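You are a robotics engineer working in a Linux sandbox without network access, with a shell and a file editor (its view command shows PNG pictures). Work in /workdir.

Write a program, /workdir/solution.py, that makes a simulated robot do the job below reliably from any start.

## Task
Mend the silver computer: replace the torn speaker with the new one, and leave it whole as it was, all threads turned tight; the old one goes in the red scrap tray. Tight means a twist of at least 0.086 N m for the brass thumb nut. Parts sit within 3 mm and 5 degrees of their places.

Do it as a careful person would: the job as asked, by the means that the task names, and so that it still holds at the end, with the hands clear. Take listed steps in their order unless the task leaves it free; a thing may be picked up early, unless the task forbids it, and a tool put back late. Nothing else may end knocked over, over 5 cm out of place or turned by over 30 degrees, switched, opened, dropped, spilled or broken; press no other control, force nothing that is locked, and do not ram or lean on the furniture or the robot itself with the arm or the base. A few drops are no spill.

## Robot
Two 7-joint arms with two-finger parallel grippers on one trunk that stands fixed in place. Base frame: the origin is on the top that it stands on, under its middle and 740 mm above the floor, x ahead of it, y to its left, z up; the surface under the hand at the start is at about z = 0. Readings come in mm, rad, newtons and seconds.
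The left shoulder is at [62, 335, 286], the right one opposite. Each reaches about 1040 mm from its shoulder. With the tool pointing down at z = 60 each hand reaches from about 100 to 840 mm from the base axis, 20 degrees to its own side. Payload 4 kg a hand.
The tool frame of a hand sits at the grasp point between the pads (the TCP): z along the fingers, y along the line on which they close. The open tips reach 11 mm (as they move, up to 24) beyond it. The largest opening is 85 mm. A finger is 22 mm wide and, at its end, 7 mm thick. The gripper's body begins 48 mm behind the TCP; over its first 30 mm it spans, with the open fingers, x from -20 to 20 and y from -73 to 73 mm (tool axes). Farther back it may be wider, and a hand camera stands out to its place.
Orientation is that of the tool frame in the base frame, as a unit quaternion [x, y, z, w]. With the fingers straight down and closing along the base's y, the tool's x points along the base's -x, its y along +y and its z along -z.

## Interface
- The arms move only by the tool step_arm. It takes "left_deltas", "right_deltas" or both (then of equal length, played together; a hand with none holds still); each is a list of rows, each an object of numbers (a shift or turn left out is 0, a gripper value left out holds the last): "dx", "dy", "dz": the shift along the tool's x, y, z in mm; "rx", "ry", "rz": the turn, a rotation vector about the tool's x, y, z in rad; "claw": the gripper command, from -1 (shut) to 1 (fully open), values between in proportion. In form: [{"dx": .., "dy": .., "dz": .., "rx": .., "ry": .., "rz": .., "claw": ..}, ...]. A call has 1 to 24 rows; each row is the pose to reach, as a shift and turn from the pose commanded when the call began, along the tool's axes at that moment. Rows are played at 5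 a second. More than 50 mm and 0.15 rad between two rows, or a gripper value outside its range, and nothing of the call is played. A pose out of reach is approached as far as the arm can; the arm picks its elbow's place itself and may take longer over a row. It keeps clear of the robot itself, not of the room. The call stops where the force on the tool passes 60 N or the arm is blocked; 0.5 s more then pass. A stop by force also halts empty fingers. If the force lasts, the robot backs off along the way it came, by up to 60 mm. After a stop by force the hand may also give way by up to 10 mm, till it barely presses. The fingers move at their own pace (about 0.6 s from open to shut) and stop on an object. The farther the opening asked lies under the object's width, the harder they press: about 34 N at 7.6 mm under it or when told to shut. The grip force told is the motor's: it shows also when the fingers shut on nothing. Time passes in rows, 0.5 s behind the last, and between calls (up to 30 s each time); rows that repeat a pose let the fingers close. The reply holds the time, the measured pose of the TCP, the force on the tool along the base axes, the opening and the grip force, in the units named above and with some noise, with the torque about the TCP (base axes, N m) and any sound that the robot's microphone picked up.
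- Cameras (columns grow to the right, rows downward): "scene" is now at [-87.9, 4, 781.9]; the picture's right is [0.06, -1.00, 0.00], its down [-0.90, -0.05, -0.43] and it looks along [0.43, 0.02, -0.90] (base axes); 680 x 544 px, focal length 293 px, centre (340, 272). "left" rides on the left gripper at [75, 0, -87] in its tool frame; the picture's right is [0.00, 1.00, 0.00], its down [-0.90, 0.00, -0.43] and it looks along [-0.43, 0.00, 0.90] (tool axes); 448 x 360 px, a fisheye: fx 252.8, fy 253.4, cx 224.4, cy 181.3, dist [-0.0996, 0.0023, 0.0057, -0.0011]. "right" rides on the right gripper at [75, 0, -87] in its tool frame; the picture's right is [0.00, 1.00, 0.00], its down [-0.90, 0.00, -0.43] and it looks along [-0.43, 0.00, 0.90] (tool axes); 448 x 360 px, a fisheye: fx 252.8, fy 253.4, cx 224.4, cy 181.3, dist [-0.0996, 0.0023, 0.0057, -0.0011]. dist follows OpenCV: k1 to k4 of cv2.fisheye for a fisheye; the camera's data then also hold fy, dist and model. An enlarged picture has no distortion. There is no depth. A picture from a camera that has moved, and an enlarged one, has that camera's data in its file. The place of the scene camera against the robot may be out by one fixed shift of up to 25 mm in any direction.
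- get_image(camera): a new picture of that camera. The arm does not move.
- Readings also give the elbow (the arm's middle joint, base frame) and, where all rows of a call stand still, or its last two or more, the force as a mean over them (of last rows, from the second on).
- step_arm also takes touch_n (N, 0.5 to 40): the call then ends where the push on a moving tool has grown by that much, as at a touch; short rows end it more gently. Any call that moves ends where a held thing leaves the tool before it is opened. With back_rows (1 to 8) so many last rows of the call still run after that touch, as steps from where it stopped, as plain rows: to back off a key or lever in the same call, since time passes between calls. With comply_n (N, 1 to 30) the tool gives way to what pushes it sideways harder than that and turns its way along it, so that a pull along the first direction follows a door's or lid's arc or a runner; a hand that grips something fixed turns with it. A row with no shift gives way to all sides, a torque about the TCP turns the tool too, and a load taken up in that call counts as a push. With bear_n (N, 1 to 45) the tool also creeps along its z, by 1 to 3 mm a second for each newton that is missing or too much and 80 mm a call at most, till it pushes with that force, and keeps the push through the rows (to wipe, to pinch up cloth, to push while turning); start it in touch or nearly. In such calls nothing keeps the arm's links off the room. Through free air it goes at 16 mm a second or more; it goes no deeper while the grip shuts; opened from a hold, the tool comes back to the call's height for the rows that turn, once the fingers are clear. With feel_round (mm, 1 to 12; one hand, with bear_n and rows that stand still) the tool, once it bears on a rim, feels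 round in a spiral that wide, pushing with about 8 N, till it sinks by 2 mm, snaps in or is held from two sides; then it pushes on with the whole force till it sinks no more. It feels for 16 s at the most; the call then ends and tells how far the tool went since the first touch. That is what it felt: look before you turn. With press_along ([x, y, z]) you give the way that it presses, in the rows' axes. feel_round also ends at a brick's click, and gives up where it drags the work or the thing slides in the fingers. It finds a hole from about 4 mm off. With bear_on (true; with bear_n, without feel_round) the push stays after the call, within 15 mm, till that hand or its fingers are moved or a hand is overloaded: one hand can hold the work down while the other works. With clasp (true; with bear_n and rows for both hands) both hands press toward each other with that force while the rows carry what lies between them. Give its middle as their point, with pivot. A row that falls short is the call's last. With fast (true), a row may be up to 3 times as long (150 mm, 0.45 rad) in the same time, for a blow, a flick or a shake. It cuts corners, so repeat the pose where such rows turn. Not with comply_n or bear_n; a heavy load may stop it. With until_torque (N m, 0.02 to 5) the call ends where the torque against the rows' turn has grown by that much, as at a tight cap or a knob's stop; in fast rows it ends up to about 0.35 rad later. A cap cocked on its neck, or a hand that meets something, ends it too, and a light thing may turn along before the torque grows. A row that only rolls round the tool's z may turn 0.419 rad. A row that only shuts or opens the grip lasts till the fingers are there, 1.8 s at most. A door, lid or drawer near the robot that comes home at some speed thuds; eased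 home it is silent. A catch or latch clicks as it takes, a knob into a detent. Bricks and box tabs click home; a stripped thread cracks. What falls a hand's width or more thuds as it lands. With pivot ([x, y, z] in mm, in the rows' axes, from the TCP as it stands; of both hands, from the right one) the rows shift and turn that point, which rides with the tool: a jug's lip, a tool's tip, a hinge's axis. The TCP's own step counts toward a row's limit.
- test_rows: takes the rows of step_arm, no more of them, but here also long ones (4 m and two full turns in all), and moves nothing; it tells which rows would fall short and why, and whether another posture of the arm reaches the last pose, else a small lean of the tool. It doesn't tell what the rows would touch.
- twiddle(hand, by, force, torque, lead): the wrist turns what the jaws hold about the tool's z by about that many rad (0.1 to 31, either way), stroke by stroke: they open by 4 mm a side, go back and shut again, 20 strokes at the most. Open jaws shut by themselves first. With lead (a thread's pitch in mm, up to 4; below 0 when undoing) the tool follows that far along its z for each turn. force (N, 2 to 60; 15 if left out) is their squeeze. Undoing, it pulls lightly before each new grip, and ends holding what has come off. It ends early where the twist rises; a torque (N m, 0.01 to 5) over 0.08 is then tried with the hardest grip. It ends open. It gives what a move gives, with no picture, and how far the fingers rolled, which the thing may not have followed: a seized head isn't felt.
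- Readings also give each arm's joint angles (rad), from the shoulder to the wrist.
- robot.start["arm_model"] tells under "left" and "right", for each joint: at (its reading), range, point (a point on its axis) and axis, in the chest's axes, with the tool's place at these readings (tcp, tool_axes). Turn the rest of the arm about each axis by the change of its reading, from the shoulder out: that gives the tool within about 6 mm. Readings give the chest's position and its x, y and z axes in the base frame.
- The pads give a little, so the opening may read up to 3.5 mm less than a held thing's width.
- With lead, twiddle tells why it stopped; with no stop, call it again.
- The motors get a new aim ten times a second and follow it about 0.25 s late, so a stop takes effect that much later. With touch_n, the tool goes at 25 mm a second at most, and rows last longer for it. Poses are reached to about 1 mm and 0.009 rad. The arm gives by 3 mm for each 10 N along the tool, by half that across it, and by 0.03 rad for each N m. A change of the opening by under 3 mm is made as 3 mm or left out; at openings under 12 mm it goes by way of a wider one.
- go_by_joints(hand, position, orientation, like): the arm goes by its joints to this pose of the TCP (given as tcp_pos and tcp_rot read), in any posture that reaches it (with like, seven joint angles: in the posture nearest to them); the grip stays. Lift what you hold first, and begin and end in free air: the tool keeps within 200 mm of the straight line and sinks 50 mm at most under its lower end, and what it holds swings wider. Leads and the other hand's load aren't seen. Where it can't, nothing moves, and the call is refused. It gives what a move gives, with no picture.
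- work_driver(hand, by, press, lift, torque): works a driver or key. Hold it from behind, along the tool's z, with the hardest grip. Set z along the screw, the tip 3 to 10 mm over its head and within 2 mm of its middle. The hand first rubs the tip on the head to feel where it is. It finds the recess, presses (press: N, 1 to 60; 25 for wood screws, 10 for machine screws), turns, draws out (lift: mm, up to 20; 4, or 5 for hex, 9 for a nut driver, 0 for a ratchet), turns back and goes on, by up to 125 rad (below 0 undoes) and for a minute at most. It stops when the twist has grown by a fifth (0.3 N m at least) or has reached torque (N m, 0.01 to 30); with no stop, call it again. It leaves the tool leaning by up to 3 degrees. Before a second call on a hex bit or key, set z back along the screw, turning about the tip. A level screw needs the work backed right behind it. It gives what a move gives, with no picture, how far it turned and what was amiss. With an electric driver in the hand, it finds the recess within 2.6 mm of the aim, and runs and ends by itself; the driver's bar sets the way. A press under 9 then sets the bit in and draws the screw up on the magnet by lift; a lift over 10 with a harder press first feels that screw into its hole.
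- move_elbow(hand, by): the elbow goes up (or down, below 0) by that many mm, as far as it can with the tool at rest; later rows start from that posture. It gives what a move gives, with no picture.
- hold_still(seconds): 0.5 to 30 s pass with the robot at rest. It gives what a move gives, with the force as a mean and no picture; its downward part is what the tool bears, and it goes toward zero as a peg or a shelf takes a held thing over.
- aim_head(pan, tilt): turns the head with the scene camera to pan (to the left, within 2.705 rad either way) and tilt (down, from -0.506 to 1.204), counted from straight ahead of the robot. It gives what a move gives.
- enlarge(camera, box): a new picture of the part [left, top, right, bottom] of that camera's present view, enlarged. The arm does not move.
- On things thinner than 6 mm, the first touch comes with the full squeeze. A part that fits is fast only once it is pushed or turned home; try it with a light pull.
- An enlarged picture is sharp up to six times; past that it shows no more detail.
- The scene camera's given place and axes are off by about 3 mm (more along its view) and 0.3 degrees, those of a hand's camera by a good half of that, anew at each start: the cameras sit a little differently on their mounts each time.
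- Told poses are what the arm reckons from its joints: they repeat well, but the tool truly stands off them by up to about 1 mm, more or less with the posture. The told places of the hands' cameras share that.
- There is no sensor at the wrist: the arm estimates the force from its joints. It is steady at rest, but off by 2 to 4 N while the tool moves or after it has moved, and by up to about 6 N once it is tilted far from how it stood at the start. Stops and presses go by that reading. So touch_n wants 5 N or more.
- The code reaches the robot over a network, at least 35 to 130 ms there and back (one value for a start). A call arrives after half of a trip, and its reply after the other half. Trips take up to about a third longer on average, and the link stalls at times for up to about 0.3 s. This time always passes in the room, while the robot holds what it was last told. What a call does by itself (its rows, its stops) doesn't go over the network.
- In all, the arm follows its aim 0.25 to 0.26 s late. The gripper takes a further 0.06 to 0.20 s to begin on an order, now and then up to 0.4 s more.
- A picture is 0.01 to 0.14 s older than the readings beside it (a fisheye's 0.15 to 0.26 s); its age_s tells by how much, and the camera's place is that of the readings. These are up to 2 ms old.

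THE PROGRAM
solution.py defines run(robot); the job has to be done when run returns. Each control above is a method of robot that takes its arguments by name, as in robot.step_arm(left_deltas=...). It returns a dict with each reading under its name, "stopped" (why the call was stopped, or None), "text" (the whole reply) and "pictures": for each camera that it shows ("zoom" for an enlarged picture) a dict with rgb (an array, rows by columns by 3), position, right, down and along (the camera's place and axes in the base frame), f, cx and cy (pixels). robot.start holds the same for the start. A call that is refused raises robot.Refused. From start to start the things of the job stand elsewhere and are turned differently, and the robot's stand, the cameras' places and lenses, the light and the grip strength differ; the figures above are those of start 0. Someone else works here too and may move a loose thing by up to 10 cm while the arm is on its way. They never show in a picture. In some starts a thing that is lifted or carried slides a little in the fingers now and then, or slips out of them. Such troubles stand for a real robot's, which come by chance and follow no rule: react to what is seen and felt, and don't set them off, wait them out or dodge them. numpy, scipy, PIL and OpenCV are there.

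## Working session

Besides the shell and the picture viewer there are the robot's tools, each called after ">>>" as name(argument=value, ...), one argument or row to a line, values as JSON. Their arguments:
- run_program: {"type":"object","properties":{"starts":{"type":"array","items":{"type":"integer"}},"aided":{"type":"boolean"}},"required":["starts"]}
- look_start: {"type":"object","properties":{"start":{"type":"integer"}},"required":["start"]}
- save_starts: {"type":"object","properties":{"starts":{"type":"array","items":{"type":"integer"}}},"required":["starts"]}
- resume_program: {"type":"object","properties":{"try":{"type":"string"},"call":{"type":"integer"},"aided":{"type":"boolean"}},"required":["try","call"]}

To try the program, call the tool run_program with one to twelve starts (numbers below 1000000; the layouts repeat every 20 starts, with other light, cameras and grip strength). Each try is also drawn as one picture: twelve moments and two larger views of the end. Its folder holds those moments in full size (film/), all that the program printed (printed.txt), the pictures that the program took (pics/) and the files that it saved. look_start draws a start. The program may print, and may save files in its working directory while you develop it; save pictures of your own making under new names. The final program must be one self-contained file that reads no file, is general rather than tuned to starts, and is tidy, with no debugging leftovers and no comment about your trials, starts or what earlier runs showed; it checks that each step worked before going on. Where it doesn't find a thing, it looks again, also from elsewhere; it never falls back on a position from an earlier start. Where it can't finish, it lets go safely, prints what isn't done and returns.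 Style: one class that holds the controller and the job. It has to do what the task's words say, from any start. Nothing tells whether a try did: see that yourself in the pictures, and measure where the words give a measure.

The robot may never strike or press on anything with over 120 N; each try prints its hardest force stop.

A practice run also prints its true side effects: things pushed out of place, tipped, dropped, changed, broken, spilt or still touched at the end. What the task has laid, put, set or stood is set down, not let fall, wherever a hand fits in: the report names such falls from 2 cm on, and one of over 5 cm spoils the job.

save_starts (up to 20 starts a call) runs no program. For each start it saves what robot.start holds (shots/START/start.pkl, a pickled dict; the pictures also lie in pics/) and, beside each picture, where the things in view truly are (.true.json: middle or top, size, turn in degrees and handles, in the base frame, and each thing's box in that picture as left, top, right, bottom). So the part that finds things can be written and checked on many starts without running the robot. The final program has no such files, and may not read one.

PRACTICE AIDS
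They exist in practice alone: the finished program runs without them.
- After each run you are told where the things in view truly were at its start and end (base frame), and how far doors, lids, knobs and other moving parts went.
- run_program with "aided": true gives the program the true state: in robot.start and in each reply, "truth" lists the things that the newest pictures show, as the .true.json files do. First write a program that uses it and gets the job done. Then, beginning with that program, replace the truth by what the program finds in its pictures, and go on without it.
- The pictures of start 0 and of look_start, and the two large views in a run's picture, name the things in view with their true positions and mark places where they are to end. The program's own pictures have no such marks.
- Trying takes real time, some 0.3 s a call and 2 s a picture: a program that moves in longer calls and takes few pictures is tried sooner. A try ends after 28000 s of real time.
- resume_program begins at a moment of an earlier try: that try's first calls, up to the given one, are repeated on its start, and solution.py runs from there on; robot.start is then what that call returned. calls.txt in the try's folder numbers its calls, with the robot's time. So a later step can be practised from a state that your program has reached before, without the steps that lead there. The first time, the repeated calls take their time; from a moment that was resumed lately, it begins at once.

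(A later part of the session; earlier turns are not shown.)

```bash
cd /workdir; ls; ls dev runs; cat dev/lib.py; cat dev/an.py; nproc; free -g
```

```text
dev
pics
runs
shots
solution.py
start0
dev:
an.py
e1.py
e2.py
e3.py
e4.py
e5.py
e6.py
e7.py
e8.py
e9.py
lib.py
mont.py

runs:
002_start0
003_start0
004_start0
005_start0
006_start0
007_start0
008_start0
009_start0
010_start1
010_start18
010_start2
010_start3
010_start4
010_start5
011_start0
012_start0
import numpy as np, pickle, cv2, time
from PIL import Image
from scipy.spatial.transform import Rotation as Rot

def down(yaw=0.0):
    return Rot.from_euler('z', yaw, degrees=True).as_matrix() @ np.diag([-1., 1., -1.])

class Dev:
    def __init__(s, robot):
        s.robot = robot; s.r = dict(robot.start); s.n = 0; s.t0 = time.time(); s.truth = robot.start.get('truth')
        s.pics = {}
        if 'right_tcp_pos' not in s.r: s.call('hold_still', seconds=0.5)
    def call(s, name, **kw):
        s.n += 1
        if s.n > 500 or time.time() - s.t0 > 1500: raise SystemError('budget used up')
        r = getattr(s.robot, name)(**kw)
        for k, v in r.items():
            if k != 'pictures': s.r[k] = v
        s.last = r
        return r
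    def pose(s, h):
        return np.array(s.r[h + '_tcp_pos'], float), Rot.from_quat(s.r[h + '_tcp_rot']).as_matrix()
    def yaw(s, R):
        return (np.degrees(np.arctan2(-R[1, 0], -R[0, 0])) + 300) % 360 - 300
    def move(s, h, p, R=None, step=40., opening=None, hold=0, **kw):
        if R is None: R = s.pose(h)[1]
        p = np.asarray(p, float)
        for _ in range(4):
            p0, R0 = s.pose(h)
            dy = s.yaw(R) - s.yaw(R0)
            lean = Rot.from_matrix((Rot.from_euler('z', dy, degrees=True).as_matrix() @ R0).T @ R).as_rotvec()
            n = max(1, int(np.ceil(max(np.linalg.norm(p - p0) / step, (abs(np.radians(dy)) + np.linalg.norm(lean)) / 0.14))))
            rows = []
            for i in range(1, min(n, 22) + 1):
                a = i / n
                Ri = Rot.from_euler('z', a * dy, degrees=True).as_matrix() @ R0 @ Rot.from_rotvec(a * lean).as_matrix()
                row = dict(zip(('dx', 'dy', 'dz', 'rx', 'ry', 'rz'), map(float, np.r_[R0.T @ (p - p0) * a, Rot.from_matrix(R0.T @ Ri).as_rotvec()])))
                if opening is not None: row['claw'] = float(np.clip(opening / 42.5 - 1, -1, 1))
                rows.append(row)
            if n <= 22: rows = (rows + [rows[-1]] * hold)[:24]
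            r = s.call('step_arm', **{h + '_deltas': rows}, **kw)
            if n <= 22 or r['stopped']: break
        if not r['stopped'] and not kw and np.linalg.norm(s.pose(h)[0] - p) > 12:
            s.show(h, 'SHORT'); print(r['text']); raise SystemError('fell short')
        return r
    def extra(s):
        e = [l for l in s.last['text'].split('\n') if not l.startswith(('left_', 'right_', 'left joints', 'right joints', 'chest', 'head', 'time'))]
        if e: print('      >>', ' | '.join(e))
    def grip(s, h, opening):
        return s.call('step_arm', **{h + '_deltas': [dict(claw=float(np.clip(opening / 42.5 - 1, -1, 1)))]})
    def show(s, h, tag=''):
        r = s.r; p, R = s.pose(h)
        print(f"[{tag}] t={r['time_s']} {h} p={p} yaw={np.degrees(np.arctan2(-R[1,0],-R[0,0])):.1f} z={np.round(R[:,2],3)} F={r[h+'_contact_force']} M={r[h+'_moment']} open={r[h+'_opening']} grip={r[h+'_grip_force']}"); s.extra()
    def save(s, pic, name):
        Image.fromarray(pic['rgb']).save(name + '.png'); pickle.dump(dict(pic, readings={k:v for k,v in s.r.items()}), open(name + '.pkl', 'wb'))
    def zoom(s, cam, box, name):
        pic = s.call('enlarge', camera=cam, box=[int(b) for b in box])['pictures']['zoom']; s.save(pic, name); return pic
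    def image(s, cam, name):
        pic = s.call('get_image', camera=cam)['pictures'][cam]; s.save(pic, name); return pic
    def things(s, *names):
        for t in s.r.get('truth') or []:
            if 'centre' in t and (not names or any(n in t['name'] for n in names)): print('    T', t['name'], t['centre'], t.get('yaw'), t.get('tilt'), t.get('foot_top_z'))

def project(pic, P):
    P = np.atleast_2d(np.asarray(P, float)) - pic['position']
    x, y, z = P @ pic['right'], P @ pic['down'], P @ pic['along']
    if pic.get('model') == 'fisheye':
        r = np.hypot(x, y); t = np.arctan2(r, z); k = pic['dist']
        td = t * (1 + k[0] * t**2 + k[1] * t**4 + k[2] * t**6 + k[3] * t**8)
        return np.c_[pic['cx'] + pic['f'] * td * x / np.maximum(r, 1e-9), pic['cy'] + pic['fy'] * td * y / np.maximum(r, 1e-9)]
    return np.c_[pic['cx'] + pic['f'] * x / z, pic['cy'] + pic['f'] * y / z]

def _fine(s, h, p, R=None, tol=0.2, n=4, verbose=False, **kw):
    if R is None: R = s.pose(h)[1]
    for i in range(n):
        s.move(h, p, R, **kw)
        q, Q = s.pose(h); e = q - p; w = Rot.from_matrix(Q @ R.T).as_rotvec()
        if verbose: print('   err', np.round(e, 2), np.round(w, 4))
        if np.abs(e).max() <= tol + 1e-6 and np.abs(w).max() < 0.003: break
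Dev.fine = _fine
def _rel(s, h, v, step=2.0, hold=0, **kw):
    p, R = s.pose(h)
    return s.move(h, p + np.asarray(v, float), R, step=step, hold=hold, **kw)
Dev.rel = _rel
def _look(s, cam, P, half, name):
    pic = s.pics.get(cam)
    if cam != 'scene':
        p, R = s.pose(cam); pic = dict(model='fisheye', f=252.8, fy=253.4, cx=224.4, cy=181.3, dist=[-0.0996, 0.0023, 0.0057, -0.0011], rgb=np.zeros((360, 448, 3)), position=p + R @ [75, 0, -87], right=R @ [0, 1, 0], down=R @ [-.9024, 0, -.431], along=R @ [-.431, 0, .9024])
    else: pic = s.robot.start['pictures']['scene']
    u, v = project(pic, P)[0]; H, W = pic['rgb'].shape[:2]
    u = np.clip(u, half, W - half); v = np.clip(v, half, H - half)
    return s.zoom(cam, [u - half, v - half, u + half, v + half], name)
Dev.look = _look

def tip(o): return np.sqrt(57.15**2-(o/2-5)**2)-32.6
import sys, pickle, glob, numpy as np, cv2
sys.path.insert(0,'/workdir/dev')
from lib import project, down, Rot
from PIL import Image, ImageDraw
def load(f): return pickle.load(open(f if f.endswith('.pkl') else f+'.pkl','rb'))
def ortho(pic, c, z, hx, hy, s, grid=0):
    # rows: x decreasing, cols: y decreasing (as seen from the robot)
    xs = c[0] + hx - np.arange(int(2*hx*s)+1)/s; ys = c[1] + hy - np.arange(int(2*hy*s)+1)/s
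    X, Y = np.meshgrid(xs, ys, indexing='ij')
    uv = project(pic, np.c_[X.ravel(), Y.ravel(), np.full(X.size, z)]).astype(np.float32) - 0.5
    im = cv2.remap(pic['rgb'], uv[:,0].reshape(X.shape), uv[:,1].reshape(X.shape), cv2.INTER_CUBIC)
    if grid:
        im = gridon(im, c, hx, hy, s, grid)
    return im
def gridon(im, c, hx, hy, s, grid):
    im = im.copy(); o = im.copy()
    for x in np.arange(np.ceil((c[0]-hx)/grid)*grid, c[0]+hx+.01, grid):
        r = int(round((c[0]+hx-x)*s)); cv2.line(o,(0,r),(im.shape[1],r),(0,255,255),1); cv2.putText(im,f'{x:g}',(2,r-2),0,0.35,(255,255,0),1); cv2.putText(o,f'{x:g}',(2,r-2),0,0.35,(255,255,0),1)
    for y in np.arange(np.ceil((c[1]-hy)/grid)*grid, c[1]+hy+.01, grid):
        r = int(round((c[1]+hy-y)*s)); cv2.line(o,(r,0),(r,im.shape[0]),(0,255,255),1); cv2.putText(im,f'{y:g}',(r+2,10),0,0.35,(255,255,0),1); cv2.putText(o,f'{y:g}',(r+2,10),0,0.35,(255,255,0),1)
    return cv2.addWeighted(im,0.75,o,0.25,0)
def gamma(im,g=0.6): return (255*(im/255.)**g).astype(np.uint8)
def tile(ims, cols, out):
    w=max(i.shape[1] for i in ims); h=max(i.shape[0] for i in ims)
    W=np.zeros((h*((len(ims)+cols-1)//cols),w*cols,3),np.uint8)
    for k,i in enumerate(ims):
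        if i.ndim==2: i=np.dstack([i]*3)
        W[(k//cols)*h:(k//cols)*h+i.shape[0],(k%cols)*w:(k%cols)*w+i.shape[1]]=i
    Image.fromarray(W).save(out)
2
               total        used        free      shared  buff/cache   available
Mem:               3           0           3           0           0           3
Swap:              0           0           0
```

View /workdir/runs/012_start0/pics/m3.png

```text
The path /workdir/runs/012_start0/pics/m3.png does not exist. Please provide a valid path.
```

View /workdir/runs/012_start0/pics/m2.png

```text
The path /workdir/runs/012_start0/pics/m2.png does not exist. Please provide a valid path.
```

```bash
cd /workdir; ls pics runs/012_start0 runs/012_start0/pics | head -150; cat dev/e9.py
```

```text
pics:
all0.png
all1.png
m1.png
m2.png
m3.png

runs/012_start0:
c0_all.pkl
c0_all.png
c0_l.pkl
c0_l.png
c0_m.pkl
c0_m.png
c0_r.pkl
c0_r.png
c1_all.pkl
c1_all.png
c1_l.pkl
c1_l.png
c1_m.pkl
c1_m.png
c1_r.pkl
c1_r.png
c2_all.pkl
c2_all.png
c2_l.pkl
c2_l.png
c2_m.pkl
c2_m.png
c2_r.pkl
c2_r.png
c3_all.pkl
c3_all.png
c3_l.pkl
c3_l.png
c3_m.pkl
c3_m.png
c3_r.pkl
c3_r.png
calls.txt
e0_all.pkl
e0_all.png
e0_l.pkl
e0_l.png
e0_m.pkl
e0_m.png
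e0_r.pkl
e0_r.png
e1_all.pkl
e1_all.png
e1_l.pkl
e1_l.png
e1_m.pkl
e1_m.png
e1_r.pkl
e1_r.png
e2_all.pkl
e2_all.png
e2_l.pkl
e2_l.png
e2_m.pkl
e2_m.png
e2_r.pkl
e2_r.png
e3_all.pkl
e3_all.png
e3_l.pkl
e3_l.png
e3_m.pkl
e3_m.png
e3_r.pkl
e3_r.png
film
film.png
guard0.pkl
guard0.png
k0.pkl
k0.png
link0.pkl
link0.png
n0.pkl
n0.png
n1.pkl
n1.png
pics
printed.txt
s0.pkl
s0.png
s1.pkl
s1.png
s2.pkl
s2.png
s3.pkl
s3.png
s4.pkl
s4.png
s5.pkl
s5.png
s6.pkl
s6.png
solution.py

runs/012_start0/pics:
186_zoom.json
186_zoom.png
190_zoom.json
190_zoom.png
191_zoom.json
191_zoom.png
192_zoom.json
192_zoom.png
193_zoom.json
193_zoom.png
195_zoom.json
195_zoom.png
196_zoom.json
196_zoom.png
197_zoom.json
197_zoom.png
198_zoom.json
198_zoom.png
200_zoom.json
200_zoom.png
201_zoom.json
201_zoom.png
202_zoom.json
202_zoom.png
203_zoom.json
203_zoom.png
205_zoom.json
205_zoom.png
206_zoom.json
206_zoom.png
208_zoom.json
208_zoom.png
209_zoom.json
209_zoom.png
211_zoom.json
211_zoom.png
214_zoom.json
214_zoom.png
217_zoom.json
217_zoom.png
221_zoom.json
221_zoom.png
227_zoom.json
227_zoom.png
229_zoom.json
229_zoom.png
def run(robot):
    d = Dev(robot); h='right'
    def roll(a, per=0.418, pre=None, **kw):
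        n=int(np.ceil(abs(a)/per)); rows=[dict(rz=a*(i+1)/n) for i in range(n)]
        if pre is not None: rows=[dict(claw=pre/42.5-1)]+rows
        d.call('step_arm',right_deltas=rows,**kw)
    T=2*np.pi
    # the seated speaker, views that differ by the last joint alone
    d.move(h,[255,115,110],down(-90)); q=np.array(d.r['right_joint angles']); p=d.pose(h)[0]
    for i,yaw in enumerate([0,-90,-180,-255]):
        like=q.copy(); like[6]+=np.radians(yaw+90)
        t=time.time(); d.call('go_by_joints',hand=h,position=list(map(float,p)),orientation=list(map(float,Rot.from_matrix(down(yaw)).as_quat())),like=list(map(float,like))); d.show(h,'gbj'); print(d.r['right_joint angles'], like, time.time()-t)
        d.look(h,[253,115,24],135,f'c{i}_all'); d.look(h,[262,175,24],60,f'c{i}_l'); d.look(h,[240,130,24],60,f'c{i}_m'); d.look(h,[262,62,24],60,f'c{i}_r')
    R=down(-270+2); g=np.array([279.0,161.3,18+24.4])
    d.move(h,g+[0,0,30],R,opening=17,hold=2); d.look(h,[260,120,24],120,'s0')
    d.move(h,g,R,step=2,touch_n=5); d.show(h,'down'); 
    d.grip(h,0); d.show(h,'grip'); d.look(h,[260,115,24],140,'s1'); g=d.pose(h)[0]; R=d.pose(h)[1]
    d.rel(h,[0,0,14],step=2,touch_n=6); d.show(h,'lift'); d.rel(h,[0,0,14],step=5); d.things('torn')
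    d.look(h,[260,115,50],140,'s2')
    d.move(h,[330,-60,70],R,step=25); d.move(h,[335,-10,70],R); d.things('torn')
    d.move(h,[462,-95,70],R,step=25); d.look(h,[436,-141,50],140,'s3')
    d.move(h,[462,-95,50],R,step=8); d.move(h,[462,-95,30],R,step=1.5,touch_n=5); d.show(h,'tray'); gt=d.pose(h)[0]
    d.grip(h,17); d.rel(h,[0,0,60],step=10); d.things('torn'); d.look(h,[436,-141,22],120,'s4')
    for i,(yaw,p) in enumerate([(-270,[255,185,90]),(-180,[200,130,90]),(-90,[250,70,90]),(0,[305,130,90])]):
        d.move(h, np.array(p), down(yaw), opening=85)
        d.look(h,[253,125,20],150,f'e{i}_all'); d.look(h,[280,185,22],55,f'e{i}_l'); d.look(h,[250,130,24],85,f'e{i}_m'); d.look(h,[264,78,18],55,f'e{i}_r')
    # the same speaker back in
    d.move(h,gt+[0,0,40],R,opening=17); d.move(h,gt+[0,0,0.3],R,step=3,touch_n=5); d.grip(h,0); d.show(h,'regrip'); d.rel(h,[0,0,30],step=5)
    d.move(h,g+[0,0,28],R,step=25); d.look(h,[260,115,50],140,'s5'); d.things('torn')
    d.move(h,g+[0,0,14],R,step=5); d.move(h,g-[0,0,5],R,step=1.5,touch_n=5); d.show(h,'seat'); d.grip(h,17); d.rel(h,[0,0,40],step=8)
    d.look(h,[260,120,24],120,'s6'); d.things('torn','computer')
    def fetch(p,yaw,o):
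        d.move(h,[p[0],p[1],80],down(yaw),opening=o); d.move(h,p,down(yaw),step=5,touch_n=6); d.grip(h,0); d.show(h,'fetch'); d.rel(h,[0,0,45],step=8)
    fetch([495.6,130.8,34.6],-89.7,21)
    d.move(h,[250.6,131.0,72],down(-180),step=25); d.look(h,[251,130,40],110,'k0'); d.things('bracket')
    d.move(h,[250.6,131.0,45],down(-180),step=1.5,touch_n=5); d.show(h,'bracket'); d.grip(h,22); d.rel(h,[0,0,30],step=8); d.things('bracket','computer')
    fetch([470.9,100.3,34.5],-89.8,24)
    x,y=202.3,130.9; R=down(55)
    d.move(h,[x,y,75],R,step=25); d.show(h); print(d.r['right_joint angles']); d.look(h,[x,y,45],45,'n0')
    d.move(h,[x,y,50],R,step=1.5,touch_n=5); d.show(h,'nut on'); z=d.pose(h)[0][2]
    for k in range(5):
        roll(T,pre=0); d.show(h,'in'); d.things('nut')
        roll(-T,pre=23); d.move(h,[x,y,z-0.7*(k+1)],R)
    for k in range(2):
        t=time.time(); d.call('twiddle',hand=h,by=14,lead=0.7,force=15,torque=0.13); d.show(h,'tw'); print(time.time()-t); d.things('nut','computer')
    d.rel(h,[0,0,30],step=8); d.look(h,[x,y,35],45,'n1')
    for nm,p,yaw,o,t in [('guard',[471,40,34.5],-90.4,69,[266.0,82.2,42.6]),('link',[470.3,150.6,35.9],-180,28,[287.0,184.3,53.4])]:
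        fetch(p,yaw,o); t=np.array(t); R=down(round(yaw))
        d.move(h,t+[0,0,25],R,step=25); d.things(nm); d.look(h,t-[0,0,0],90,nm+'0')
        d.move(h,t+[0,0,10],R,step=5); d.move(h,t-[0,0,3],R,step=1.5,touch_n=5); d.show(h,'touch'); d.things(nm)
        for k in range(5):
            d.call('step_arm',right_deltas=[dict(dz=1.2)]*3); d.show(h,'push')
        d.things(nm)
        d.call('step_arm',right_deltas=[dict(dz=-5)]*3); d.show(h,'back')
        d.grip(h,o); d.rel(h,[0,0,30],step=8); d.things(nm,'computer')
    print(d.n, time.time()-d.t0)
```

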